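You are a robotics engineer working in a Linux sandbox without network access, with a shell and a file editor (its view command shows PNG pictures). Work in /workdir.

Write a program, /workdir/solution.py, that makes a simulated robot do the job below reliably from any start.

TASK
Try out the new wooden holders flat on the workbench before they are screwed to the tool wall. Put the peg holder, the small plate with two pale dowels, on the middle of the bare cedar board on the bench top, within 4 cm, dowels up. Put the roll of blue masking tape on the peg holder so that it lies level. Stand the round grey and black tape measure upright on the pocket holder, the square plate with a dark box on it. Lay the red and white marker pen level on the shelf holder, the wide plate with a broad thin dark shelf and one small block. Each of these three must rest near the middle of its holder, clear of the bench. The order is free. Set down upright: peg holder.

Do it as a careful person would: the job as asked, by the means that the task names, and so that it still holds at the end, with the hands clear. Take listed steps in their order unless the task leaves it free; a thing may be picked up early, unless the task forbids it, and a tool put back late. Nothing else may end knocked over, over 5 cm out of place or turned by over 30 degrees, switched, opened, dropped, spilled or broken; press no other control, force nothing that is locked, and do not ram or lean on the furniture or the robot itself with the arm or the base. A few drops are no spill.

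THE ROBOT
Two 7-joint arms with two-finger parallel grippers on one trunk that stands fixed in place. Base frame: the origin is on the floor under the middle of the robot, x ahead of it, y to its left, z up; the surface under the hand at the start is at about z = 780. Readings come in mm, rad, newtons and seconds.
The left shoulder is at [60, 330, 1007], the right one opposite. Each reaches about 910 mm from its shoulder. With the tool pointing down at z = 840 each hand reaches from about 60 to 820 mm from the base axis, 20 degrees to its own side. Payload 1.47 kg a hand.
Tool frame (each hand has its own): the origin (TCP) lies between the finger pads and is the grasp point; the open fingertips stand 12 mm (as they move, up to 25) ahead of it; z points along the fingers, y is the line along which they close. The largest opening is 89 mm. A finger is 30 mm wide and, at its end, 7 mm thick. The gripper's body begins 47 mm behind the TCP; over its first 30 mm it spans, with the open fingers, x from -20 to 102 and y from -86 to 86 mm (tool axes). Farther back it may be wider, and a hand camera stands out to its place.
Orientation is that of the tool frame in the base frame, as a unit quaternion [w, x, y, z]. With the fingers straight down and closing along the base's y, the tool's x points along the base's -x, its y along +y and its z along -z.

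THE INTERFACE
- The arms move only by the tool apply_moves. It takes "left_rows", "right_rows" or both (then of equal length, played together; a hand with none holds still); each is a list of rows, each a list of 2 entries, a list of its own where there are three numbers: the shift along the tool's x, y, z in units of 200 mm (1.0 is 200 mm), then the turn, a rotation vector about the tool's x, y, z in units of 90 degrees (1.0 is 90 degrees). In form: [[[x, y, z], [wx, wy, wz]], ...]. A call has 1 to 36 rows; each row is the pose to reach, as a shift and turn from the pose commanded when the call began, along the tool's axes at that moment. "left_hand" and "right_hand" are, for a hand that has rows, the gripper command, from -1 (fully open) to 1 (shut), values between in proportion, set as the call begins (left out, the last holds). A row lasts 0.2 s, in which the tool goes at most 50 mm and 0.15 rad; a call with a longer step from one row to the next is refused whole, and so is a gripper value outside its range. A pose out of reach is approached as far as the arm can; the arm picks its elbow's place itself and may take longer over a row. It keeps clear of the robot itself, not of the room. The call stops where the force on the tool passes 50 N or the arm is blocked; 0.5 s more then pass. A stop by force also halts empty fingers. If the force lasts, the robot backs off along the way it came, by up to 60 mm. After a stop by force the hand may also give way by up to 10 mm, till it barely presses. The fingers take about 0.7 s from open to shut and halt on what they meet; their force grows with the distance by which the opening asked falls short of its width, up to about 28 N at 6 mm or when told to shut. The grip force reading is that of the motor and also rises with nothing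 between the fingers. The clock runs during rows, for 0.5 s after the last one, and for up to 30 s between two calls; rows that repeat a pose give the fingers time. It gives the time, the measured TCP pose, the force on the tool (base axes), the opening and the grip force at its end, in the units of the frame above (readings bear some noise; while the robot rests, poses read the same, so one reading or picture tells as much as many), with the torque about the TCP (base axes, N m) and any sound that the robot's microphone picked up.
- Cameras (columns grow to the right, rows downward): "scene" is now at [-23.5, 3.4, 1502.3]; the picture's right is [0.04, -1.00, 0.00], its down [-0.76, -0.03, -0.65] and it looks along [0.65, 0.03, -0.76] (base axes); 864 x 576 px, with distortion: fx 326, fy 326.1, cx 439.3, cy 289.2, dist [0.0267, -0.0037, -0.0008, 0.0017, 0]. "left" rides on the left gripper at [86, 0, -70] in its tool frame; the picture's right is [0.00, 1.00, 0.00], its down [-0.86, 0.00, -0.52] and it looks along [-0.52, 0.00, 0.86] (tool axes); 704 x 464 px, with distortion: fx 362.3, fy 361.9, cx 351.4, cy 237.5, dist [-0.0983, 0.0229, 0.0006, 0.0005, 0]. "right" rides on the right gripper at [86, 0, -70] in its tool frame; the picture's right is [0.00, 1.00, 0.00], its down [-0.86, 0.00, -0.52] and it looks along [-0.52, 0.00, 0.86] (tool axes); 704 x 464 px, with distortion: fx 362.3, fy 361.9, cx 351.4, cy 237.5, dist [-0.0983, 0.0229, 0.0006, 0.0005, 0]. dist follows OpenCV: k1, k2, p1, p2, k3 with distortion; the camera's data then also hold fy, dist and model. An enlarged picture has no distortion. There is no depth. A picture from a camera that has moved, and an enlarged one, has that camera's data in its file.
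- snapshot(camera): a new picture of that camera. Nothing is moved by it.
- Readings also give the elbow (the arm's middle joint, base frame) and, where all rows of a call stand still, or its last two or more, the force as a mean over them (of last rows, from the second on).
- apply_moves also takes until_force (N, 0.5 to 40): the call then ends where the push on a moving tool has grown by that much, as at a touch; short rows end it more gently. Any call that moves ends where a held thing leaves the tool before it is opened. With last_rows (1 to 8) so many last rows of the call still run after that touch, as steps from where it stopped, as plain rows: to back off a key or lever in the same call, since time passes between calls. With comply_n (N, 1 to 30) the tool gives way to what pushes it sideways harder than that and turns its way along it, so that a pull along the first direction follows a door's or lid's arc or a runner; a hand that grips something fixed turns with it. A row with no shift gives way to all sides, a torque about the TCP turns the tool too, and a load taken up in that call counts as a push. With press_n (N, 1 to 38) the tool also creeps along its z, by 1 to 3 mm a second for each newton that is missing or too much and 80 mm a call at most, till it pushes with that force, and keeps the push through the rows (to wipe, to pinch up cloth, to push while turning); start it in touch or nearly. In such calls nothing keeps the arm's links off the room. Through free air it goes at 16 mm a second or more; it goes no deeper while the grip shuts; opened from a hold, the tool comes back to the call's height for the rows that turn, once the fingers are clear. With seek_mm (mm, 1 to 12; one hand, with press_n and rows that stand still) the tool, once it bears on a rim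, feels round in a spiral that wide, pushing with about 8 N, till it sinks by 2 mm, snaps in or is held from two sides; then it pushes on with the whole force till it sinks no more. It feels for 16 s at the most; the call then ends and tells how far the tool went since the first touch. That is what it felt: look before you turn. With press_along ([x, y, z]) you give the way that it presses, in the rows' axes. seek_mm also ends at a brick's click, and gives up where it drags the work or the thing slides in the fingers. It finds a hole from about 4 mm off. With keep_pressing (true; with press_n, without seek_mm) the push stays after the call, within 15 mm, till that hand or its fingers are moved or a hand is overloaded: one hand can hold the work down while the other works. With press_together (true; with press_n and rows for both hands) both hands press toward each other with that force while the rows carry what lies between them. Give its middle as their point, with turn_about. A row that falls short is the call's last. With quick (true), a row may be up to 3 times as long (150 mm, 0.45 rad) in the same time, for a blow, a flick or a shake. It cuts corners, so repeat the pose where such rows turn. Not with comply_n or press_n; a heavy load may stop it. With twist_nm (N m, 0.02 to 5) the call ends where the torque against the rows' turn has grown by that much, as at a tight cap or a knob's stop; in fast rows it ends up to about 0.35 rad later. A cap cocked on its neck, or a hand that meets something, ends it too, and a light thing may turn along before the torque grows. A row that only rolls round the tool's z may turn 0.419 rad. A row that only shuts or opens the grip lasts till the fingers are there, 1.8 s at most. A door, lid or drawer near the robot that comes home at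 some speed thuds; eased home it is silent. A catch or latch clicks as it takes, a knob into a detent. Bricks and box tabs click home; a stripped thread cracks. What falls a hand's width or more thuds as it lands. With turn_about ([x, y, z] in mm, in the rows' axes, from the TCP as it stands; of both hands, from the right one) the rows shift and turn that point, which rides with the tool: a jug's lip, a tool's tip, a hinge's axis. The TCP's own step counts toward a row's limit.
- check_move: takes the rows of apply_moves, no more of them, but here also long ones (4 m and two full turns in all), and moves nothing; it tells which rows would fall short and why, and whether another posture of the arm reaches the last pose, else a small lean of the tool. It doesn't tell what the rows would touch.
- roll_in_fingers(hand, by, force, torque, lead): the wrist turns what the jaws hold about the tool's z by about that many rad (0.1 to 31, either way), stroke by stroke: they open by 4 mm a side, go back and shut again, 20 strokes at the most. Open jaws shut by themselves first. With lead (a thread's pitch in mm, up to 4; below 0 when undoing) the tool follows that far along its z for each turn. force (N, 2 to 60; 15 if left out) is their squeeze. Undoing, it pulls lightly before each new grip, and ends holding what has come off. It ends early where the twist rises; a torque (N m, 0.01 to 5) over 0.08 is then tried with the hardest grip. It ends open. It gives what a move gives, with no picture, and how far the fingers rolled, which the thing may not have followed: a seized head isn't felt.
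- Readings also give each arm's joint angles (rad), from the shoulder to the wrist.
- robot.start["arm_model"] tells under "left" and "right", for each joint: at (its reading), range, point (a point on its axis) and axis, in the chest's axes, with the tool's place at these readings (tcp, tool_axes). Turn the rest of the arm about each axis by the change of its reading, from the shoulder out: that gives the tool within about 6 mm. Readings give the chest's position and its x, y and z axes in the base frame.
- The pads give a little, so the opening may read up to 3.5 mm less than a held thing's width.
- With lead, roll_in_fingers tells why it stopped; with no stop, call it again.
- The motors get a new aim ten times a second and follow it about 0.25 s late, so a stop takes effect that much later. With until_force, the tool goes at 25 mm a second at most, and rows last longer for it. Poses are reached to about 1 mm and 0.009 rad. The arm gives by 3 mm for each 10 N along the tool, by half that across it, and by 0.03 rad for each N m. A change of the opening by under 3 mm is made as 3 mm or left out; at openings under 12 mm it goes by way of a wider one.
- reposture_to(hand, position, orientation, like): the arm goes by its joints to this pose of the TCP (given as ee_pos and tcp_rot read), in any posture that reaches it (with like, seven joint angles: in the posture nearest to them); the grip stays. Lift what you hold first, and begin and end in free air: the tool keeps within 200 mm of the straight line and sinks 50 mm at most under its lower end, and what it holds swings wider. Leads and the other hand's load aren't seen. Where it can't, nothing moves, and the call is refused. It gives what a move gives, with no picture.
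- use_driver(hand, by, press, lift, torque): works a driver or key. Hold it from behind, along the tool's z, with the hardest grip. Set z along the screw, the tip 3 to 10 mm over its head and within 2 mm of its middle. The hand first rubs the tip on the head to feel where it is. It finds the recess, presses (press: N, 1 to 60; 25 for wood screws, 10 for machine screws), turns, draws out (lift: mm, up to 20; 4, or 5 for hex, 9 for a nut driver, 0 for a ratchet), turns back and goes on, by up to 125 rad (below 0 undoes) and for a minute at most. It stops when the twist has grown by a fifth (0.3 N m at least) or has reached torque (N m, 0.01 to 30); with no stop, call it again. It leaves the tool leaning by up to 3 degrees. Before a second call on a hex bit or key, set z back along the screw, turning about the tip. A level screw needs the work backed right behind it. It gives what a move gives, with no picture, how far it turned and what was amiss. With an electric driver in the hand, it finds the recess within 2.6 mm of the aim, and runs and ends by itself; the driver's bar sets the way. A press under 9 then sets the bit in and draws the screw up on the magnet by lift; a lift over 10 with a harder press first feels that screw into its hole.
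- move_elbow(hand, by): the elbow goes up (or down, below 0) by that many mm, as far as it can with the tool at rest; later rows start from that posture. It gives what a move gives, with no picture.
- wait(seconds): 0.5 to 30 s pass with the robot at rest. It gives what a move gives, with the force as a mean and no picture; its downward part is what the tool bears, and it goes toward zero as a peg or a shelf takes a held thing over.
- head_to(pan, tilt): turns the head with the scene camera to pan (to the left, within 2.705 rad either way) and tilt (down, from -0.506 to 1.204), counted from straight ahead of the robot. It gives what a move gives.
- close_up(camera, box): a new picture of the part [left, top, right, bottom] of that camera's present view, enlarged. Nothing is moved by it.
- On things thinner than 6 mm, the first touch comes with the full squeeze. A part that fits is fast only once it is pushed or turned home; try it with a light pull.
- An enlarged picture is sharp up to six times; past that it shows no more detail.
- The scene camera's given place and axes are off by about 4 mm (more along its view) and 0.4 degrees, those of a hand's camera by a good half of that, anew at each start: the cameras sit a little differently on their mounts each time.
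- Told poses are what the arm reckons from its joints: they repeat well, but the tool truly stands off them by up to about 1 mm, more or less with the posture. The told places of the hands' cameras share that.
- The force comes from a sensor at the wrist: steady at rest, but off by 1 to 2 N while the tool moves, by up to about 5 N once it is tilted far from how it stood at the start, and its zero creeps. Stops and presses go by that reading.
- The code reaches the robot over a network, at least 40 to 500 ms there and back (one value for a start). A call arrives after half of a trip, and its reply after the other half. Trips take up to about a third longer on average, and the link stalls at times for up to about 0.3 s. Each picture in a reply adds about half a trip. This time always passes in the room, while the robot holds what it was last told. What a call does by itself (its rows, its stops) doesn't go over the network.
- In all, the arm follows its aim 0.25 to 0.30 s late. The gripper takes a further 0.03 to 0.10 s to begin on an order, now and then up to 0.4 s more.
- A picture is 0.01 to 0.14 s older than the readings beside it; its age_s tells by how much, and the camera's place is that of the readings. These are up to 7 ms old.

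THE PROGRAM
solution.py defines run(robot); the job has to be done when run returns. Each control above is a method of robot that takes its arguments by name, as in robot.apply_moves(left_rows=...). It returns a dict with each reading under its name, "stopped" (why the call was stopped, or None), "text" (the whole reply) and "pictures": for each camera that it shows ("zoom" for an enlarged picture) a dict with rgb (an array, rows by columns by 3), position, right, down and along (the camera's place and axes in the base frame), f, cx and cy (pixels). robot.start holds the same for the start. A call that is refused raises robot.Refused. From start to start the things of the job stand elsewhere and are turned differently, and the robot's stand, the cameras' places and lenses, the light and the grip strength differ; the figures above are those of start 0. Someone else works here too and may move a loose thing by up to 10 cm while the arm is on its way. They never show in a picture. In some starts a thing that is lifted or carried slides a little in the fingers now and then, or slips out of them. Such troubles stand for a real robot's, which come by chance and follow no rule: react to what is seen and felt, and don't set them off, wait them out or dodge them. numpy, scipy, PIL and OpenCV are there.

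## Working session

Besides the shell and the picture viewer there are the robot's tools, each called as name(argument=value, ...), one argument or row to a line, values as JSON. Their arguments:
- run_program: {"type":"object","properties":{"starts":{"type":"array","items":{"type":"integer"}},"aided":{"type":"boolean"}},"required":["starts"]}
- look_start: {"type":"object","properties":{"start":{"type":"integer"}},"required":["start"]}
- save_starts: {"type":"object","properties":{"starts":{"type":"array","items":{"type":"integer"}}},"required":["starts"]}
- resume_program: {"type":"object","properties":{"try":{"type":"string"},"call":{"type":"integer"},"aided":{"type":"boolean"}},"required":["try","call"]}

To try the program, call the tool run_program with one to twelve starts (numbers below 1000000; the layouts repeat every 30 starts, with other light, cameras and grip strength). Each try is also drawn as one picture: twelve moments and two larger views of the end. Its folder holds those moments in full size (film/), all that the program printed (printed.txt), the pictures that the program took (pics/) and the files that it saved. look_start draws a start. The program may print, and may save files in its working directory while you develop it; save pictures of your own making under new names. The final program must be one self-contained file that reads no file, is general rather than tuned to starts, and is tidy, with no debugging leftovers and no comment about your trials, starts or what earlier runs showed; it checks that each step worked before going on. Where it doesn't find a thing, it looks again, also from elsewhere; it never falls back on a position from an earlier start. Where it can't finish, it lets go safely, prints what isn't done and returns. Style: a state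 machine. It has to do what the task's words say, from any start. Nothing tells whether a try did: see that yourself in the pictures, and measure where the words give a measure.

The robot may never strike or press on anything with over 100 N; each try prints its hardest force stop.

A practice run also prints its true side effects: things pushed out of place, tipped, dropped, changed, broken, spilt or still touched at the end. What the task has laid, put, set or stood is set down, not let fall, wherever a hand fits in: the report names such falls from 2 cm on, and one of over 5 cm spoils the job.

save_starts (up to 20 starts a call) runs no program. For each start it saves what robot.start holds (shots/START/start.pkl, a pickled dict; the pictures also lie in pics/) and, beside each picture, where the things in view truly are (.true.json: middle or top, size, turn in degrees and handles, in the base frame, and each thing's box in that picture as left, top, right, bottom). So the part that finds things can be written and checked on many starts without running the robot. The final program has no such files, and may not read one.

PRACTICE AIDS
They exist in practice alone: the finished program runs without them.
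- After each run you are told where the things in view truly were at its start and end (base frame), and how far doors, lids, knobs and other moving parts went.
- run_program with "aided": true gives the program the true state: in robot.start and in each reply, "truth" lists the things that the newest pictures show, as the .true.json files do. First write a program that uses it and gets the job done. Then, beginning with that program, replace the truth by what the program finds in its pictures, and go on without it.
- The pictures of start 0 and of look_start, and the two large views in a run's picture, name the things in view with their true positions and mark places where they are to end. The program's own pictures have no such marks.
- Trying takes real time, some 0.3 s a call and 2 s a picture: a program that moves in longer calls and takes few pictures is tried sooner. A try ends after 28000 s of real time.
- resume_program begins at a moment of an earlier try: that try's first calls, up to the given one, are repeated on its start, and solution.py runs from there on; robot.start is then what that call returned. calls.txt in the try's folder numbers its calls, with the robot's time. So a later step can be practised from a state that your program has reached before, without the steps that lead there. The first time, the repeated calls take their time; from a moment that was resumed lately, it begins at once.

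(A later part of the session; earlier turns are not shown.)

```bash
cd /workdir && cat src/00_doc.py src/10_geom.py src/20_shapes.py src/30_arm.py
```

```text
"""Tries out the wooden holders on the workbench.

The peg holder goes on the middle of the cedar board, the roll of masking tape on the peg holder, the tape measure
on the pocket holder and the marker pen on the shelf holder. Things are found by fitting their shapes to the
cameras' pictures. A state machine (Job) moves them one by one, and looks and feels after each step.
"""
import enum
import functools
import itertools
from dataclasses import dataclass, replace

import cv2
import numpy as np
from scipy.optimize import least_squares
from scipy.spatial import cKDTree
from scipy.spatial.transform import Rotation, Slerp

BENCH = 780.0     # height of the bench top
PLATE = 16.0      # thickness of the holders' plates and of the cedar board
HANDS = ("left", "right")


# ---------------------------------------------------------------------------
# Poses (4 x 4 matrices; mm, and degrees for turns)
# ---------------------------------------------------------------------------

def shift(x=0.0, y=0.0, z=0.0):
    pose = np.eye(4)
    pose[:3, 3] = x, y, z
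    return pose


def turn(x=0.0, y=0.0, z=0.0):
    """A turn by the rotation vector (x, y, z)."""
    pose = np.eye(4)
    pose[:3, :3] = cv2.Rodrigues(np.radians([x, y, z]))[0]
    return pose


def inverse(pose):
    return np.linalg.inv(pose)


def carry(pose, points):
    """Points of the pose's own frame, given in the outer frame."""
    return np.asarray(points, float) @ pose[:3, :3].T + pose[:3, 3]


def unit(v):
    return v / np.maximum(np.linalg.norm(v, axis=-1, keepdims=True), 1e-9)


def rotation_vector(rotation):
    return Rotation.from_matrix(rotation).as_rotvec()


def heading(pose):
    return np.degrees(np.arctan2(pose[1, 0], pose[0, 0]))


def slope(pose, axis=2):
    """Angle between one of the pose's axes and the vertical."""
    return np.degrees(np.arccos(np.clip(pose[2, axis], -1, 1)))


def distance(a, b):
    return np.linalg.norm(a[:3, 3] - b[:3, 3])


def sideways(a, b):
    """Distance between two poses, seen from above."""
    return np.linalg.norm(a[:2, 3] - b[:2, 3])


def angle_between(a, b):
    return np.degrees(np.linalg.norm(rotation_vector(a[:3, :3].T @ b[:3, :3])))


def raised(pose, z):
    return shift(z=z - pose[2, 3]) @ pose


def line(a, b, steps, spin=0.0):
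    """Poses after a up to b; spin (+-360) takes the turn about the vertical the other way round."""
    t = np.arange(1, steps + 1)[:, None] / steps
    whole = b[:3, :3] @ a[:3, :3].T
    yaw = np.arctan2(whole[1, 0] - whole[0, 1], whole[0, 0] + whole[1, 1])
    rest = rotation_vector(turn(z=-np.degrees(yaw))[:3, :3] @ whole)
    about_vertical = Rotation.from_rotvec(t * [0, 0, yaw + np.radians(spin)])
    poses = np.tile(np.eye(4), (steps, 1, 1))
    poses[:, :3, :3] = (about_vertical * Rotation.from_rotvec(t * rest)).as_matrix() @ a[:3, :3]
    poses[:, :3, 3] = a[:3, 3] + t * (b[:3, 3] - a[:3, 3])
    return poses


def evenly(poses, mm, degrees):
    """Poses along the chain of poses, after its first, in equal steps of at most so many mm and degrees."""
    poses = np.array(poses)
    ends = np.cumsum([0] + [max(distance(a, b) / mm, angle_between(a, b) / degrees, 1e-6)
                            for a, b in zip(poses, poses[1:])])
    marks = np.linspace(0, ends[-1], int(np.ceil(ends[-1])) + 1)[1:]
    steps = np.tile(np.eye(4), (len(marks), 1, 1))
    steps[:, :3, :3] = Slerp(ends, Rotation.from_matrix(poses[:, :3, :3]))(marks).as_matrix()
    steps[:, :3, 3] = np.transpose([np.interp(marks, ends, poses[:, axis, 3]) for axis in range(3)])
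    return steps


# ---------------------------------------------------------------------------
# Shapes of the things
# ---------------------------------------------------------------------------

# Mean and spread of each colour's tone: brightness, warmth and redness, relative to the bench top.
TONES = {
    "bench": ((-0.1, 0.0, 0.0), (0.35, 0.06, 0.028)),
    "cedar": ((-0.2, 0.26, 0.06), (0.25, 0.085, 0.035)),
    "plate": ((-0.35, 0.21, 0.07), (0.3, 0.08, 0.03)),
    "red plate": ((-0.68, 0.13, 0.133), (0.36, 0.095, 0.038)),
    "dark wood": ((-0.87, 0.02, 0.177), (0.36, 0.08, 0.037)),
    "pale wood": ((-0.1, 0.1, 0.0), (0.38, 0.075, 0.032)),
    "blue": ((-0.65, -0.98, 0.05), (0.5, 0.19, 0.11)),
    "black": ((-1.1, -0.33, 0.01), (0.45, 0.1, 0.045)),
    "grey": ((-0.5, -0.34, 0.025), (0.45, 0.08, 0.04)),
    "white": ((0.15, -0.21, 0.04), (0.33, 0.07, 0.045)),
    "red": ((-0.6, 0.19, 0.62), (0.5, 0.17, 0.15)),
}
COLOURS = [*TONES, None]
GOLDEN = (5 ** 0.5 - 1) / 2


class Prism:
    """A convex outline (anticlockwise) drawn out along the z axis of its frame."""

    def __init__(self, outline, z0, z1, colour, frame=np.eye(4), solid=True, rims=(0, 1), sides=True):
        self.outline = np.asarray(outline, float)
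        self.levels, self.colour, self.frame = (z0, z1), colour, frame
        self.solid, self.rims, self.sides = solid, rims, sides
        self.runs = np.roll(self.outline, -1, 0) - self.outline
        self.outward = unit(np.c_[self.runs[:, 1], -self.runs[:, 0], np.zeros(len(self.runs))])
        normals = np.vstack([self.outward, [0, 0, -1], [0, 0, 1]])
        offsets = np.r_[(self.outward[:, :2] * self.outline).sum(1), -z0, z1]
        self.normals = normals @ frame[:3, :3].T
        self.offsets = offsets + self.normals @ frame[:3, 3]
        self.corners = carry(frame, [(*xy, z) for xy in self.outline for z in self.levels])

    def border(self, step):
        """Evenly spaced points round the outline, and the side that each lies on."""
        ends = np.r_[0, np.cumsum(np.linalg.norm(self.runs, axis=1))]
        count = max(8, round(ends[-1] / step))
        along = (np.arange(count) + 0.5) * ends[-1] / count
        side = np.searchsorted(ends, along) - 1
        share = (along - ends[side]) / np.diff(ends)[side]
        return self.outline[side] + self.runs[side] * share[:, None], side

    def spaced(self, low, high, step):
        count = max(1, round((high - low) / step))
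        return low + (np.arange(count) + 0.5) * (high - low) / count

    def faces(self, step):
        """Points on the faces, with their normals."""
        border, side = self.border(step)
        rows = [(*xy, z, *self.outward[s]) for xy, s in zip(border, side) for z in self.spaced(*self.levels, step)]
        low, high = self.outline.min(0), self.outline.max(0)
        for xy in itertools.product(self.spaced(low[0], high[0], step), self.spaced(low[1], high[1], step)):
            if (((xy - self.outline) * self.outward[:, :2]).sum(1) < 0).all():
                rows += [(*xy, self.levels[0], 0, 0, -1), (*xy, self.levels[1], 0, 0, 1)]
        return self.placed(np.array(rows))

    def edges(self, step):
        """Points on the edges: place, direction, the two faces' normals; and whether the edge is sharp."""
        border, side = self.border(step)
        rows, sharp = [], []
        for rim in self.rims:
            rows += [(*xy, self.levels[rim], *unit(self.runs[s]), 0, *self.outward[s], 0, 0, 2 * rim - 1)
                     for xy, s in zip(border, side)]
        sharp += [True] * len(rows)
        for corner in range(len(self.outline) if self.sides else 0):
            before, after = self.outward[corner - 1], self.outward[corner]
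            for z in self.spaced(*self.levels, step):
                rows.append((*self.outline[corner], z, 0, 0, 1, *before, *after))
                sharp.append(before @ after < 0.5)
        return self.placed(np.array(rows).reshape(-1, 12)), np.array(sharp, bool)

    def placed(self, rows):
        vectors = rows.reshape(len(rows), rows.shape[1] // 3, 3) @ self.frame[:3, :3].T
        vectors[:, 0] += self.frame[:3, 3]
        return vectors


def block(x0, x1, y0, y1, z0, z1, colour, **options):
    return Prism([(x0, y0), (x1, y0), (x1, y1), (x0, y1)], z0, z1, colour, **options)


def arc(radius, degrees):
    return radius * np.c_[np.cos(np.radians(degrees)), np.sin(np.radians(degrees))]


def rod(radius, z0, z1, colour, frame=np.eye(4), corners=16, **options):
    return Prism(arc(radius, np.arange(corners) * 360 / corners), z0, z1, colour, frame, **options)


def screw(x, y):
    return rod(4.5, PLATE, 50, None, shift(x, y), 8, rims=(), sides=False)


class Shape:
    """A rigid thing made of prisms, sampled for the planner and for the fit to pictures."""

    def __init__(self, parts, step=5.0, bore=0.0, rounding=0.7):
        self.solids = [part for part in parts if part.solid]
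        faces = [part.faces(step) for part in self.solids]
        colours = np.repeat([COLOURS.index(part.colour) for part in self.solids], [len(each) for each in faces])
        faces = np.concatenate(faces)
        colours[np.linalg.norm(faces[:, 0, :2], axis=1) < bore] = COLOURS.index(None)
        outer = ~self.contains(faces[:, 0] + 0.5 * faces[:, 1])
        self.faces, self.face_colours = faces[outer], colours[outer]
        edges, sharp = zip(*(part.edges(step) for part in parts))
        colours = np.repeat([COLOURS.index(part.colour) for part in parts], [len(each) for each in edges])
        edges, sharp = np.concatenate(edges), np.concatenate(sharp)
        outer = ~self.contains(edges[:, 0] + 0.5 * unit(edges[:, 2] + edges[:, 3]), -0.2)
        self.edges, self.sharp, self.edge_colours = edges[outer], sharp[outer], colours[outer]
        self.points = np.vstack([self.faces[:, 0], self.edges[self.sharp, 0]])
        self.edges[self.sharp, 0] -= rounding * unit(self.edges[self.sharp, 2] + self.edges[self.sharp, 3])
        self.centre = (self.points.min(0) + self.points.max(0)) / 2
        self.radius = np.linalg.norm(self.points - self.centre, axis=1).max()

    def shown_faces(self, eye, most):
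        """Indices of face points that show from the eye, spread evenly over the picture."""
        facing = np.maximum((unit(eye - self.faces[:, 0]) * self.faces[:, 1]).sum(1) - 0.1, 0)
        facing[self.face_colours == COLOURS.index(None)] = 0
        facing /= np.sqrt(np.bincount(self.face_colours, facing) + 1)[self.face_colours]
        total = np.cumsum(facing)
        chosen = np.searchsorted(total, total[-1] * np.sort(np.arange(1, most + 1) * GOLDEN % 1))
        return chosen[~self.hides(eye, self.faces[chosen, 0] + 0.4 * self.faces[chosen, 1])]

    def shown_edges(self, eye, most):
        """Indices of edge points that show from the eye."""
        facing = ((eye - self.edges[:, :1]) * self.edges[:, 2:]).sum(2) > 0
        chosen = np.flatnonzero((facing[:, 0] != facing[:, 1]) | (facing.all(1) & self.sharp))
        chosen = chosen[::len(chosen) // most + 1]
        place, _, one, other = self.edges[chosen].transpose(1, 0, 2)
        return chosen[~self.hides(eye, place + 0.5 * unit(one + other), -0.3)]

    def outline(self, eye, most, gap):
        """Points on the outline as the eye sees it, points that lie outside it by the gap, and the colours within."""
        chosen = self.shown_edges(eye, most)
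        place, along, one, other = self.edges[chosen].transpose(1, 0, 2)
        across = unit(np.cross(along, place - eye))
        outside = place + gap * across * np.sign((across * (one + other)).sum(1, keepdims=True))
        free = ~self.hides(eye, 2 * outside - eye, gap / 2)
        return place[free], outside[free], self.edge_colours[chosen[free]]

    def bodies(self, pose):
        return [carry(pose, part.corners) for part in self.solids]

    def contains(self, points, margin=0.0):
        inside = np.zeros(len(points), bool)
        for part in self.solids:
            inside |= (points @ part.normals.T < part.offsets + margin).all(1)
        return inside

    def hides(self, eye, points, grown=0.0):
        """Whether the sight line from the eye to each point passes through the shape."""
        hidden = np.zeros(len(points), bool)
        rays = points - eye
        for part in self.solids:
            rate = rays @ part.normals.T
            with np.errstate(divide="ignore", invalid="ignore"):
                reach = (part.offsets + grown - part.normals @ eye) / rate
            enter = np.where(rate < 0, reach, 0).max(1)
            leave = np.where(rate >= 0, reach, 1).min(1)
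            hidden |= enter < np.minimum(leave, 1)
        return hidden


# Holders and the board have their origin under the plate's middle; the three loose things at their own middle.
DOWELS = [shift(x, 1, PLATE) @ turn(x=-8) for x in (-33, 33)]
DOWEL_LENGTH = 76.0
BOX_TOP = 76.0
ALONG_X, ALONG_Y = turn(y=90), turn(x=90)
SHAPES = {
    "cedar board": Shape(
        [block(-150, 150, -69, 55, 0, PLATE, "cedar"), block(-150, 150, 55, 69, 0, PLATE, "pale wood")], 8),
    "peg holder": Shape(
        [block(-85, 85, -35, 35, 0, PLATE, "plate"), screw(-68, 0), screw(68, 0)]
        + [rod(6, 0, DOWEL_LENGTH, "pale wood", dowel) for dowel in DOWELS]),
    "pocket holder": Shape(
        [block(-65, 65, -65, 65, 0, PLATE, "plate"), block(-55, 55, -59, 5, BOX_TOP - 10, BOX_TOP, "dark wood"),
         block(-55, 55, -59, -47, PLATE, BOX_TOP - 10, "dark wood", rims=(0,)),
         block(-55, -43, -47, 5, PLATE, BOX_TOP - 10, "dark wood", rims=(0,)),
         block(43, 55, -47, 5, PLATE, BOX_TOP - 10, "dark wood", rims=(0,))]),
    "shelf holder": Shape(
        [block(-55, 55, -85, 85, 0, PLATE, "red plate"), block(-50, 50, 19.5, 36.5, PLATE, 86, "dark wood"),
         block(-50, 50, 36.5, 46.5, 74, 86, "dark wood"), block(-12, 12, -67, -43, PLATE, 46, "dark wood"),
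         screw(0, -18), screw(0, 66)]),
    "masking tape": Shape(
        [Prism(np.vstack([arc(56, [a, a + 20]), arc(38.5, [a + 20, a])]), -12.3, 12.3, "blue", rims=(), sides=False)
         for a in range(0, 360, 20)]
        + [rod(56, -12.3, 12.3, "blue", corners=48, solid=False),
           rod(41, -12.3, 12.3, "blue", corners=48, solid=False, sides=False)], bore=42, rounding=0),
    "tape measure": Shape(
        [Prism(np.vstack([[(-35, -30), (-32, -33.5), (32, -33.5), (35, -30)], arc(34, range(0, 181, 15))]),
               -15.5, 15.5, "black", ALONG_Y),
         rod(28, -18, 18, "grey", ALONG_Y, 24)], 4, rounding=0.35),
    "marker pen": Shape(
        [rod(8.4, -67.5, -60, "red", ALONG_X), rod(8.5, -60, 19, "white", ALONG_X),
         rod(9, 19, 67.5, "red", ALONG_X)], 4, rounding=0),
}


FINGER_BOXES, BODY_BOXES = slice(0, 3), slice(3, None)
# Straight pieces of a wide open finger's outline as the hand's camera sees it, in the tool frame.
PAD_OUTLINE = [((-15.5, 44.5, -22), (-15.5, 44.5, 7)), ((-12, 44.5, 11), (12, 44.5, 11)),
               ((14.5, 46.5, 10.3), (14.5, 49.5, 10.3)), ((15.5, 51, 7), (15.5, 51, -8))]


@functools.lru_cache(maxsize=None)
def gripper_boxes(gap):
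    """The hand as boxes (x0, x1, y0, y1, z0, z1) in the tool frame; each has a twin at -y."""
    half = gap / 2
    tip = fingertip(gap)
    corner_y = np.interp(gap, [0, 18, 33, 89], [52, 60, 67, 87])
    corner_z = np.interp(gap, [0, 18, 33, 89], [-35, -39, -44, -62])
    link_y, link_z = (half + 18 + corner_y) / 2, (tip - 43 + corner_z) / 2
    return np.array([
        (-16, 16, half, half + 7, tip - 41, tip - 2), (-13, 13, half, half + 7, tip - 2, tip),      # pad
        (-9, 9, half + 7, half + 14, tip - 43, tip - 7),                                          # finger
        (-14, 14, min(half + 4, 20), half + 18, -50, tip - 41),                                     # inner link
        (-7, 7, half, link_y, -90, tip - 45), (-7, 7, half, corner_y, -90, (link_z + corner_z) / 2),  # outer link
        (-23, 23, 0, 51, -80, -45), (-31, 31, 0, 51, -115, -80), (-38, 38, 0, 53, -200, -115),      # body
        (-55, -30, 0, 17, -117, -78),
        (75, 110, 0, 16, -98, -62), (30, 80, 0, 5, -130, -85)])                                     # camera


def fingertip(gap):
    """How far the fingertips stand ahead of the tool's origin."""
    return np.interp(gap, [0, 33, 60, 89], [25.5, 25, 21, 13])


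def gripper_clearance(tool, gap, points):
    """Smallest distance from the hand to any of the points (30 at the most)."""
    local = carry(inverse(tool), points)
    local[:, 1] = np.abs(local[:, 1])
    boxes = gripper_boxes(gap)
    low, high = boxes[:, 0::2], boxes[:, 1::2]
    local = local[((local > low.min(0) - 30) & (local < high.max(0) + 30)).all(1)]
    outside = np.maximum(low[:, None] - local, local - high[:, None])
    apart = np.linalg.norm(np.maximum(outside, 0), axis=2) + np.minimum(outside.max(2), 0)
    return apart.min(initial=30.0)


def gripper_lowest(tool, gap, parts=slice(None)):
    """Height of the lowest corner of the hand, or of some of its boxes."""
    boxes = gripper_boxes(gap)[parts]
    up = tool[2, :3] * [1, -np.sign(tool[2, 1]), 1]
    return tool[2, 3] + np.minimum(boxes[:, 0::2] * up, boxes[:, 1::2] * up).sum(1).min()


def finger_bodies(tool, gap):
    """Corner points of those boxes of the hand that its camera can see."""
    return [carry(tool, list(itertools.product(box[0:2], side * box[2:4], box[4:6])))
            for box in gripper_boxes(gap)[:7] for side in (-1, 1)]


@functools.lru_cache(maxsize=None)
def gripper_points(gap):
    """Points on the hand's forward faces, in the tool frame."""
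    return np.array([(x, side * y, z1) for x0, x1, y0, y1, _, z1 in gripper_boxes(gap)
                     for x in np.linspace(x0, x1, 3) for y in np.linspace(y0, y1, 3) for side in (-1, 1)])


# ---------------------------------------------------------------------------
# Arm kinematics (all methods work on a batch of postures)
# ---------------------------------------------------------------------------

class Arm:
    LIMIT_MARGIN = 0.15
    PARKED = np.array([[-0.75, -0.75, 0.0, 2.3, 0.0, 1.55, 0.0]])

    def __init__(self, model, chest):
        self.at = np.array(model["at"])
        self.low, self.high = np.array(model["range"]).T
        self.points = np.array(model["point"]) + chest
        self.axes = unit(np.array(model["axis"]))
        self.crosses = [np.cross(np.eye(3), axis) for axis in self.axes]
        self.tool = shift(*(np.array(model["tcp"]) + chest))
        self.tool[:3, :3] = Rotation.from_matrix(np.array(model["tool_axes"]).T).as_matrix()
        self.shoulder, elbow, wrist = self.points[[0, 3, 4]]
        self.length = np.linalg.norm(elbow - self.shoulder) + np.linalg.norm(wrist - elbow)
        wrist = carry(inverse(self.tool), wrist)
        self.wrist_back, self.wrist_aside = -wrist[2], np.hypot(*wrist[:2])

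    def forward(self, q):
        """The tool's poses, and a point on each joint's axis with that axis."""
        rotation, offset = np.tile(np.eye(3), (len(q), 1, 1)), np.zeros((len(q), 3))
        points, axes = [], []
        for joint, cross in enumerate(self.crosses):
            points.append(rotation @ self.points[joint] + offset)
            axes.append(rotation @ self.axes[joint])
            by = (q[:, joint] - self.at[joint])[:, None, None]
            rotation = rotation @ (np.eye(3) + np.sin(by) * cross + (1 - np.cos(by)) * (cross @ cross))
            offset = points[-1] - rotation @ self.points[joint]
        moved = np.tile(np.eye(4), (len(q), 1, 1))
        moved[:, :3, :3], moved[:, :3, 3] = rotation, offset
        return moved @ self.tool, np.stack(points, 1), np.stack(axes, 1)

    def step(self, q, goals, drift=None):
        """The smallest joint step toward the goals, and how far (mm) the tool is from them."""
        tool, points, axes = self.forward(q)
        error = np.c_[(goals[:, :3, 3] - tool[:, :3, 3]) / 300,
                      rotation_vector(goals[:, :3, :3] @ tool[:, :3, :3].transpose(0, 2, 1))]
        columns = np.concatenate([np.cross(axes, tool[:, None, :3, 3] - points) / 300, axes], 2)
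        jacobian = columns.transpose(0, 2, 1)
        drift = np.zeros_like(q) if drift is None else drift
        wanted = error[..., None] - jacobian @ drift[..., None]
        change = (columns @ np.linalg.solve(jacobian @ columns + 5e-4 * np.eye(6), wanted))[..., 0] + drift
        change /= np.maximum(1, np.abs(change).max(1, keepdims=True) / 0.4)
        return q + change, 300 * np.linalg.norm(error, axis=1)

    def natural(self, goals):
        """Elbow-up postures for the goals, with the last joint's angle left unwrapped."""
        out = goals[:, :3, 3] - self.wrist_back * goals[:, :3, 2] - self.shoulder
        q = np.tile([0.0, 0.2, 0.0, 1.6, 0.0, 1.3, 0.0], (len(goals), 1))
        q[:, 0] = np.arctan2(out[:, 1], out[:, 0]) * self.axes[0, 2]
        tool, _, axes = self.forward(q)
        q[:, 6] = (rotation_vector(goals[:, :3, :3] @ tool[:, :3, :3].transpose(0, 2, 1)) * axes[:, 6]).sum(1)
        for remaining in range(30, 0, -1):
            q, _ = self.step(q, goals, -0.3 * q * [0, 0, remaining > 6, 0, 0, 0, 0])
        q[:, 6] = (q[:, 6] + np.pi) % (2 * np.pi) - np.pi
        return q

    def follow(self, q, paths):
        """Postures along paths of poses as the robot takes them, and whether each path can be followed."""
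        postures, good = [], np.ones(len(q), bool)
        for goals in paths.transpose(1, 0, 2, 3):
            before = q
            for _ in range(3):
                q, miss = self.step(q, goals)
            good &= (miss < 3) & (np.abs(q - before).max(1) < 0.9)
            good &= ((q > self.low + self.LIMIT_MARGIN) & (q < self.high - self.LIMIT_MARGIN)).all(1)
            postures.append(q)
        return np.stack(postures, 1), good

    def spare_reach(self, pose):
        """By how much the arm could stretch further at this pose."""
        back = self.shoulder - pose[:3, 3] + self.wrist_back * pose[:3, 2]
        along = back @ pose[:3, 2]
        return self.length - np.hypot(along, np.sqrt(back @ back - along ** 2) - self.wrist_aside)

    def links(self, q):
        """Points along the middle of the arm, from the elbow to the flange."""
        tool, points, _ = self.forward(q[None])
        chain = [points[0, 3], points[0, 4], carry(tool[0], [0, 0, -self.wrist_back]), points[0, 6]]
        return np.vstack([np.linspace(a, b, count) for a, b, count in zip(chain, chain[1:], (10, 3, 3))])
```

```bash
cd /workdir && cat src/40_plan.py
```

```text
# ---------------------------------------------------------------------------
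# Planning: where to take a thing, where to set it down, and the way between
# ---------------------------------------------------------------------------

HOLDER_OF = {"marker pen": "shelf holder", "tape measure": "pocket holder",
             "peg holder": "cedar board", "masking tape": "peg holder"}
FINGERS_DOWN = turn(x=180)
HOVER = 110.0          # how far back the hand stands to look at its work
TRANSIT = 965.0        # lowest point of an empty hand that changes its posture
HEADROOM = 45.0        # under a carried thing, which may slide down in the fingers
RING_ENTRY = 42.0      # the roll comes down this far from the peg holder's middle, round a dowel and its screw
RING_REST = 32.0       # and is then slid in to here, where its bore meets that screw
# How high over its holder's origin each thing rests, and how far from the middle it may.
SEATS = {"marker pen": (PLATE + 9, 34), "tape measure": (BOX_TOP + 33.5, 30),
         "peg holder": (PLATE, 30), "masking tape": (PLATE + 12.3, 42)}


class Bench:
    """What is known of the things on the bench."""

    def __init__(self, poses=(), clutter=np.zeros((0, 3))):
        self.poses, self.clutter = dict(poses), clutter

    def others(self, name):
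        return {other: pose for other, pose in self.poses.items() if other != name}

    def obstacles(self, without):
        return np.vstack([self.clutter] + [carry(pose, SHAPES[name].points)
                                           for name, pose in self.others(without).items()])

    def on_holder(self, name):
        """The thing's pose in the frame of its holder; far off if one of them hasn't been found."""
        if name in self.poses and HOLDER_OF[name] in self.poses:
            return inverse(self.poses[HOLDER_OF[name]]) @ self.poses[name]
        return shift(z=1000)

    def seated(self, name):
        """Whether the thing rests on its holder as the task asks."""
        pose, (height, reach) = self.on_holder(name), SEATS[name]
        tilt = {"marker pen": abs(90 - slope(pose, 0)), "masking tape": 90 - abs(90 - slope(pose))}
        return abs(pose[2, 3] - height) < 6 and np.hypot(*pose[:2, 3]) < reach and tilt.get(name, slope(pose)) < 6

    def update(self, name, pose):
        """Takes a thing's new pose; what is seated on it goes along."""
        for rider, holder in HOLDER_OF.items():
            if holder == name and self.seated(rider):
                self.update(rider, pose @ self.on_holder(rider))
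        self.poses[name] = pose


class HeightMap:
    """Height of the highest obstacle near each place on the bench."""
    CELL, CORNER, SIZE = 5.0, np.array([0.0, -900.0]), np.array([240, 360])

    def __init__(self, points, spread):
        grid = np.full(self.SIZE, BENCH, np.float32)
        np.maximum.at(grid, self.cells(points), points[:, 2])
        width = 2 * round(spread / self.CELL) + 1
        self.grid = cv2.dilate(grid, cv2.getStructuringElement(cv2.MORPH_ELLIPSE, (width, width)))

    def cells(self, points):
        return tuple(np.clip((points[:, :2] - self.CORNER) / self.CELL, 0, self.SIZE - 1).astype(int).T)

    def at(self, points):
        return self.grid[self.cells(points)]


@dataclass
class Grasp:
    tool: np.ndarray        # the tool's pose, in the thing's frame
    width: float            # of the thing between the pads
    opening: float          # of the fingers on the way in
    cost: float = 0.0
    skew: float = 0.0       # the closing fingers turn the thing by this much

    def held(self):
        """The thing's pose in the tool frame once the fingers are shut."""
        pivot = shift(*carry(self.tool, [0, 0, 20]))
        return inverse(self.tool) @ pivot @ turn(z=self.skew) @ inverse(pivot)


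@dataclass
class Plan:
    hand: str
    grasp: Grasp
    pick: np.ndarray            # the tool's pose where the carrying begins
    place: np.ndarray           # the tool's pose at the set-down
    goal: np.ndarray            # the thing's pose there
    spin: float
    cost: float
    way: np.ndarray = None      # the tool's poses from above the pick to above the place
    posture: np.ndarray = None  # of the arm, high over the pick


def marker_grasp(spot, lean, roll, skew, camera):
    """Across the barrel, the pads beginning at the spot and reaching almost down to what it lies on."""
    tool = turn(x=roll) @ turn(y=lean) @ turn(z=camera) @ FINGERS_DOWN
    for opening in (28, 34, 44, 54, 64, 74) if roll else (34, 44, 54, 64, 74):
        under = max(-gripper_lowest(tool, gap, FINGER_BOXES) for gap in (18, opening))
        sunk = shift(*(tool[:3, 2] * (under - 7.6) / tool[2, 2])) @ tool
        x, _, z = min(carry(sunk, [[-16, 0, 25], [16, 0, 25]]), key=lambda corner: corner[0])
        first = x - z * np.tan(np.radians(lean)) if z < 0 else x + z / np.tan(np.radians(max(lean, 1)))
        pose = shift(spot + 8) @ turn(z=skew) @ shift(-8 - first) @ sunk
        if min(gripper_clearance(pose @ shift(z=-back), opening, SHAPES["marker pen"].points)
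               for back in (0, 8, 16)) > 4.5:
            return Grasp(pose, 18, opening, (roll / 9) ** 2 + abs(skew) / 7, skew)
    return None


@functools.lru_cache(maxsize=None)
def marker_grasps(at_end):
    """At its end the fingers stay outside the shelf holder's narrow slot; other grasps serve to fetch it nearer."""
    if at_end:
        choices = (42,), (8, 16, 25, 35), (0, -8, 8), (0,)
    else:
        choices = (-14, 15, 36), (0, 15, 30, 42, 52), (0, -8, 8, -15, 15), (0, -15, 15, -28, 28, -42, 42)
    grasps = []
    for spot, lean, roll, skew, camera in itertools.product(*choices, (0, 180)):
        grasp = None if skew and lean < 30 else marker_grasp(spot, lean, roll, skew, camera)
        if grasp:
            cost = grasp.cost + (0 if at_end else (spot + 14) / 40)
            grasps += [replace(grasp, tool=turn(z=end) @ grasp.tool, cost=cost) for end in (0, 180)]
    return grasps


def tape_measure_grasps():
    """Across its two discs; or end to end and aslant, to stand it up from lying."""
    grasps = [Grasp(turn(y=lean) @ turn(z=camera) @ shift(z=8) @ FINGERS_DOWN, 35, 64, abs(lean) / 30)
              for lean in (0, -15, 15, -30, 30, -50, 50, -70, 70) for camera in (0, 180)]
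    grasps += [Grasp(shift(z=-10) @ turn(x=lean) @ turn(z=camera) @ shift(z=back) @ FINGERS_DOWN, 70, 89, 3 + back / 9)
               for lean in (-45, 45, -35, 35) for camera in (-90, 90) for back in (8, 14)]
    return grasps


def peg_holder_grasps():
    """By the upper half of one dowel; or lower down and aslant, to stand it up from lying."""
    ways = [(14, swing, lean, abs(swing) / 25) for swing in (0, -30, 30, -60, 60, 90) for lean in (-8, 8, -30, 30)]
    ways += [(down, 0, lean, 3) for down in (14, 28, 40) for lean in (-54, -42, 42, 54)]
    return [Grasp(dowel @ shift(z=DOWEL_LENGTH - down) @ turn(z=side + swing) @ turn(y=lean) @ FINGERS_DOWN, 12, 36, cost)
            for dowel in DOWELS for side in (-90, 90) for down, swing, lean, cost in ways]


def masking_tape_grasps():
    """By its wall, leaning along it so that the knuckles pass beside the dowel."""
    return [Grasp(turn(z=way) @ shift(0, 47, up) @ turn(y=side * lean) @ turn(z=camera) @ shift(z=25) @ FINGERS_DOWN,
                  18, 40)
            for way in range(0, 360, 30) for lean, up in ((18, -2), (26, -2), (42, 1)) for side in (-1, 1)
            for camera in (0, 180)]


def grasps_for(name, to_holder):
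    if name == "marker pen":
        return marker_grasps(to_holder)
    return {"tape measure": tape_measure_grasps, "peg holder": peg_holder_grasps,
            "masking tape": masking_tape_grasps}[name]()


def holder_goals(name, held, holder):
    """Poses in which the thing may end on its holder, each with a cost."""
    if name == "marker pen":
        end = np.sign(inverse(held)[0, 3])
        goals = [(shift(0, 2.5) @ turn(z=way) @ shift(end * out), (out / 14) ** 2)
                 for way in (0, 180) for out in (6, 11, 16, 21, 26)]
    elif name == "tape measure":
        goals = [(shift(0, -14 - abs(swing) / 9) @ turn(z=way + swing), abs(swing) / 15)
                 for way in (0, 180) for swing in (0, -20, 20, -50, 50, 90)]
    elif name == "peg holder":
        goals = [(turn(z=way + swing), (swing / 30) ** 2) for way in (0, 180) for swing in (0, -20, 20, -50, 50, 90)]
    else:
        goals = [(shift(side * RING_ENTRY, 1) @ turn(z=way), 0) for side in (-1, 1) for way in range(0, 360, 15)]
    return [(holder @ shift(z=SEATS[name][0]) @ pose, cost) for pose, cost in goals]


def hover(pose):
    return pose @ shift(z=-HOVER)


class Planner:
    """Plans the moving of one thing, with all the others as obstacles."""
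    MOST_LEAN = 60.0
    LEAST_CLEARANCE = 2.5
    BATCH, BATCHES = 40, 8

    def __init__(self, arms, bench, name):
        self.arms, self.bench, self.name = arms, bench, name
        self.obstacles = bench.obstacles(name)
        self.tree = cKDTree(self.obstacles)
        self.heights = HeightMap(self.obstacles, 25)
        self.known_costs = {}

    def pose_cost(self, hand, tool, gap, thing):
        """Cost of a tool pose at the thing's pose, from its lean, reach and room; infinite if it can't be."""
        spare = self.arms[hand].spare_reach(tool)
        lean = 180 - slope(tool)
        if spare < 6 or lean > self.MOST_LEAN:
            return np.inf
        key = (np.round(tool * [50, 50, 50, 1]).astype(int).tobytes(), gap)
        if key not in self.known_costs:
            self.known_costs[key] = self.room_cost(tool, gap, carry(thing, SHAPES[self.name].points)[:, 2].min())
        return self.known_costs[key] + (lean / 35) ** 2 + (max(0, 50 - spare) / 25) ** 2

    def room_cost(self, tool, gap, floor):
        if gripper_lowest(tool, gap) < floor - 0.5:
            return np.inf
        near = self.obstacles[self.tree.query_ball_point(carry(tool, [0, 0, -60]), 220)]
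        near = near[near[:, 2] > floor + 1.5]
        room = gripper_clearance(tool, gap, near)
        if room >= self.LEAST_CLEARANCE:
            passing = [tool @ shift(z=-back) for back in (20, 45, 80)] + [shift(z=up) @ tool for up in (20, 45)]
            room = min(room, *(gripper_clearance(pose, gap, near) for pose in passing))
        room = min(room, gripper_lowest(tool, gap, BODY_BOXES) - floor - 5)
        return np.inf if room < self.LEAST_CLEARANCE else (max(0, 18 - room) / 7) ** 2

    def free_goals(self, spots):
        return [(shift(*spot) @ turn(z=way) @ self.resting(), cost)
                for spot, cost in spots for way in range(0, 360, 30)]

    def resting(self):
        return shift(z=-SHAPES[self.name].points[:, 2].min())

    def free_spots(self):
        """Bare places, on the bench or the board, within easy reach of the hand nearest to the thing's holder."""
        holder = self.bench.poses[HOLDER_OF[self.name]][:3, 3]
        shoulder = min((arm.shoulder for arm in self.arms.values()), key=lambda at: np.linalg.norm(at - holder))
        front = min(pose[0, 3] for pose in self.bench.poses.values())
        spots = [(x, y, BENCH) for x in np.arange(front + 40, 760, 25) for y in range(-250, 400, 25)]
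        spots += [tuple(carry(self.bench.poses["cedar board"], [x, 0, PLATE])) for x in (0, -50, 50)]
        spots = np.array(spots)
        around = HeightMap(self.obstacles, SHAPES[self.name].radius + 15)
        reach = np.linalg.norm(spots[:, :2] - shoulder[:2], axis=1)
        costs = (np.maximum(0, reach - 540) / 60) ** 2 + np.abs(spots[:, 1] - shoulder[1] / 4) / 150
        costs[around.at(spots) > spots[:, 2] + 4] = np.inf
        chosen = []
        for index in np.argsort(costs):
            if costs[index] < 9 and all(np.linalg.norm(spots[index] - spot) > 70 for spot, _ in chosen):
                chosen.append((spots[index], costs[index]))
        return chosen[:3]

    def set_downs(self, hand, start, grasp, held, spots):
        """Plans that carry the held thing from the start pose to its holder, or to one of the spots if given."""
        holder = self.bench.poses[HOLDER_OF[self.name]]
        goals = holder_goals(self.name, held, holder) if spots is None else self.free_goals(spots)
        in_thing = inverse(held)
        plans = []
        for goal, cost in goals:
            place = goal @ in_thing
            cost += self.pose_cost(hand, place, grasp.width + 9, goal)
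            if np.isfinite(cost):
                whole = place[:3, :3] @ start[:3, :3].T
                yaw = np.degrees(np.arctan2(whole[1, 0] - whole[0, 1], whole[0, 0] + whole[1, 1]))
                cost += sideways(start, place) / 1000
                plans += [Plan(hand, grasp, start, place, goal, spin, cost + abs(yaw + spin) / 120)
                          for spin in (0.0, -360 * np.sign(yaw)) if abs(yaw + spin) < 290]
        return plans

    def transfer(self, spots=None, avoid=()):
        """The best way to pick the thing up and set it down, or None. Picks near those to avoid cost more."""
        thing = self.bench.poses[self.name]
        picks = []
        for hand, grasp in itertools.product(HANDS, grasps_for(self.name, spots is None)):
            pick = thing @ grasp.tool
            cost = grasp.cost + self.pose_cost(hand, pick, grasp.opening, thing)
            cost += sum(4 for other in avoid if distance(other, pick) < 25 and angle_between(other, pick) < 25)
            if np.isfinite(cost):
                picks.append((cost, hand, pick, grasp))
        plans = []
        for hand in HANDS:
            for cost, _, pick, grasp in sorted((p for p in picks if p[1] == hand), key=lambda p: p[0])[:40]:
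                plans += [replace(plan, cost=plan.cost + cost)
                          for plan in self.set_downs(hand, pick, grasp, grasp.held(), spots)]
        return self.first_feasible(plans)

    def onward(self, hand, tool, posture, grasp, held, spots=None):
        """The best way to set down what the hand holds, from where the hand is, or None."""
        return self.first_feasible(self.set_downs(hand, tool, grasp, held, spots), posture, held)

    def first_feasible(self, plans, posture=None, held=None):
        plans = sorted(plans, key=lambda plan: plan.cost)[:self.BATCH * self.BATCHES]
        for first in range(0, len(plans), self.BATCH):
            batch = plans[first:first + self.BATCH]
            good = [plan for hand in HANDS
                    for plan in self.feasible([p for p in batch if p.hand == hand], posture, held)]
            if good:
                return min(good, key=lambda plan: plan.cost)
        return None

    def feasible(self, plans, posture, held):
        """Those plans (of one hand) whose whole way the arm can follow."""
        if not plans:
            return []
        arm = self.arms[plans[0].hand]
        for plan in plans:
            plan.way = self.carrying_way(plan, plan.grasp.held() if held is None else held)
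        good = np.ones(len(plans), bool)
        if posture is None:
            starts = arm.natural(np.array([plan.pick for plan in plans]))
            ways_in = [np.vstack([line(plan.pick, hover(plan.pick), 3),
                                  line(hover(plan.pick), transit_pose(arm, hover(plan.pick)), 5)]) for plan in plans]
            postures, good = arm.follow(starts, np.array(ways_in))
            for plan, q in zip(plans, postures[:, -1]):
                plan.posture = q
        else:
            starts = np.tile(posture, (len(plans), 1))
        ways = [np.vstack([line(plan.pick, plan.way[0], 3), plan.way[1:], line(plan.way[-1], plan.place, 3),
                           line(plan.place, hover(plan.place), 3)]) for plan in plans]
        postures, followed = arm.follow(starts, np.array(ways))
        return [plan for plan, ok, start, way in zip(plans, good & followed, starts, postures)
                if ok and all(self.links_clear(arm, q) for q in (start, *way[2::5], way[-4]))]

    def links_clear(self, arm, q):
        links = arm.links(q)
        return (links[0, 2] > arm.shoulder[2] - 90 and abs(links[0, 1]) < 600 and links[:, 2].min() > BENCH + 75
                and self.tree.query(links)[0].min() > 65)

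    def carrying_way(self, plan, held):
        """Poses from above the pick to above the place, each as low as lets hand and load pass well over all near."""
        load = np.vstack([carry(held, SHAPES[self.name].points[::7]), gripper_points(plan.grasp.width)])
        way = np.vstack([[raised(plan.pick, 0)], line(raised(plan.pick, 0), raised(plan.place, 0), 20, plan.spin)])
        swept = load @ way[:, :3, :3].transpose(0, 2, 1) + way[:, None, :3, 3]
        under = self.heights.at(swept.reshape(-1, 3)).reshape(len(way), -1)
        needed = (under - swept[..., 2]).max(1) + HEADROOM
        needed[0] = max(needed[0], plan.pick[2, 3])
        along = np.r_[0, np.cumsum(np.linalg.norm(np.diff(swept, axis=0), axis=2).max(1))]
        way[:, 2, 3] = (needed - np.maximum(np.abs(along[:, None] - along) - along[1], 0) / 2).max(1)
        return way


def transit_pose(arm, pose):
    """A pose above the given one, high over everything and well within reach."""
    pose = shift(z=max(0, TRANSIT - gripper_lowest(pose, 89))) @ pose
    inward = unit((arm.shoulder - pose[:3, 3]) * [1, 1, 0])
    for _ in range(30):
        if arm.spare_reach(pose) < 60:
            pose = shift(*(10 * inward)) @ pose
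    return pose
```

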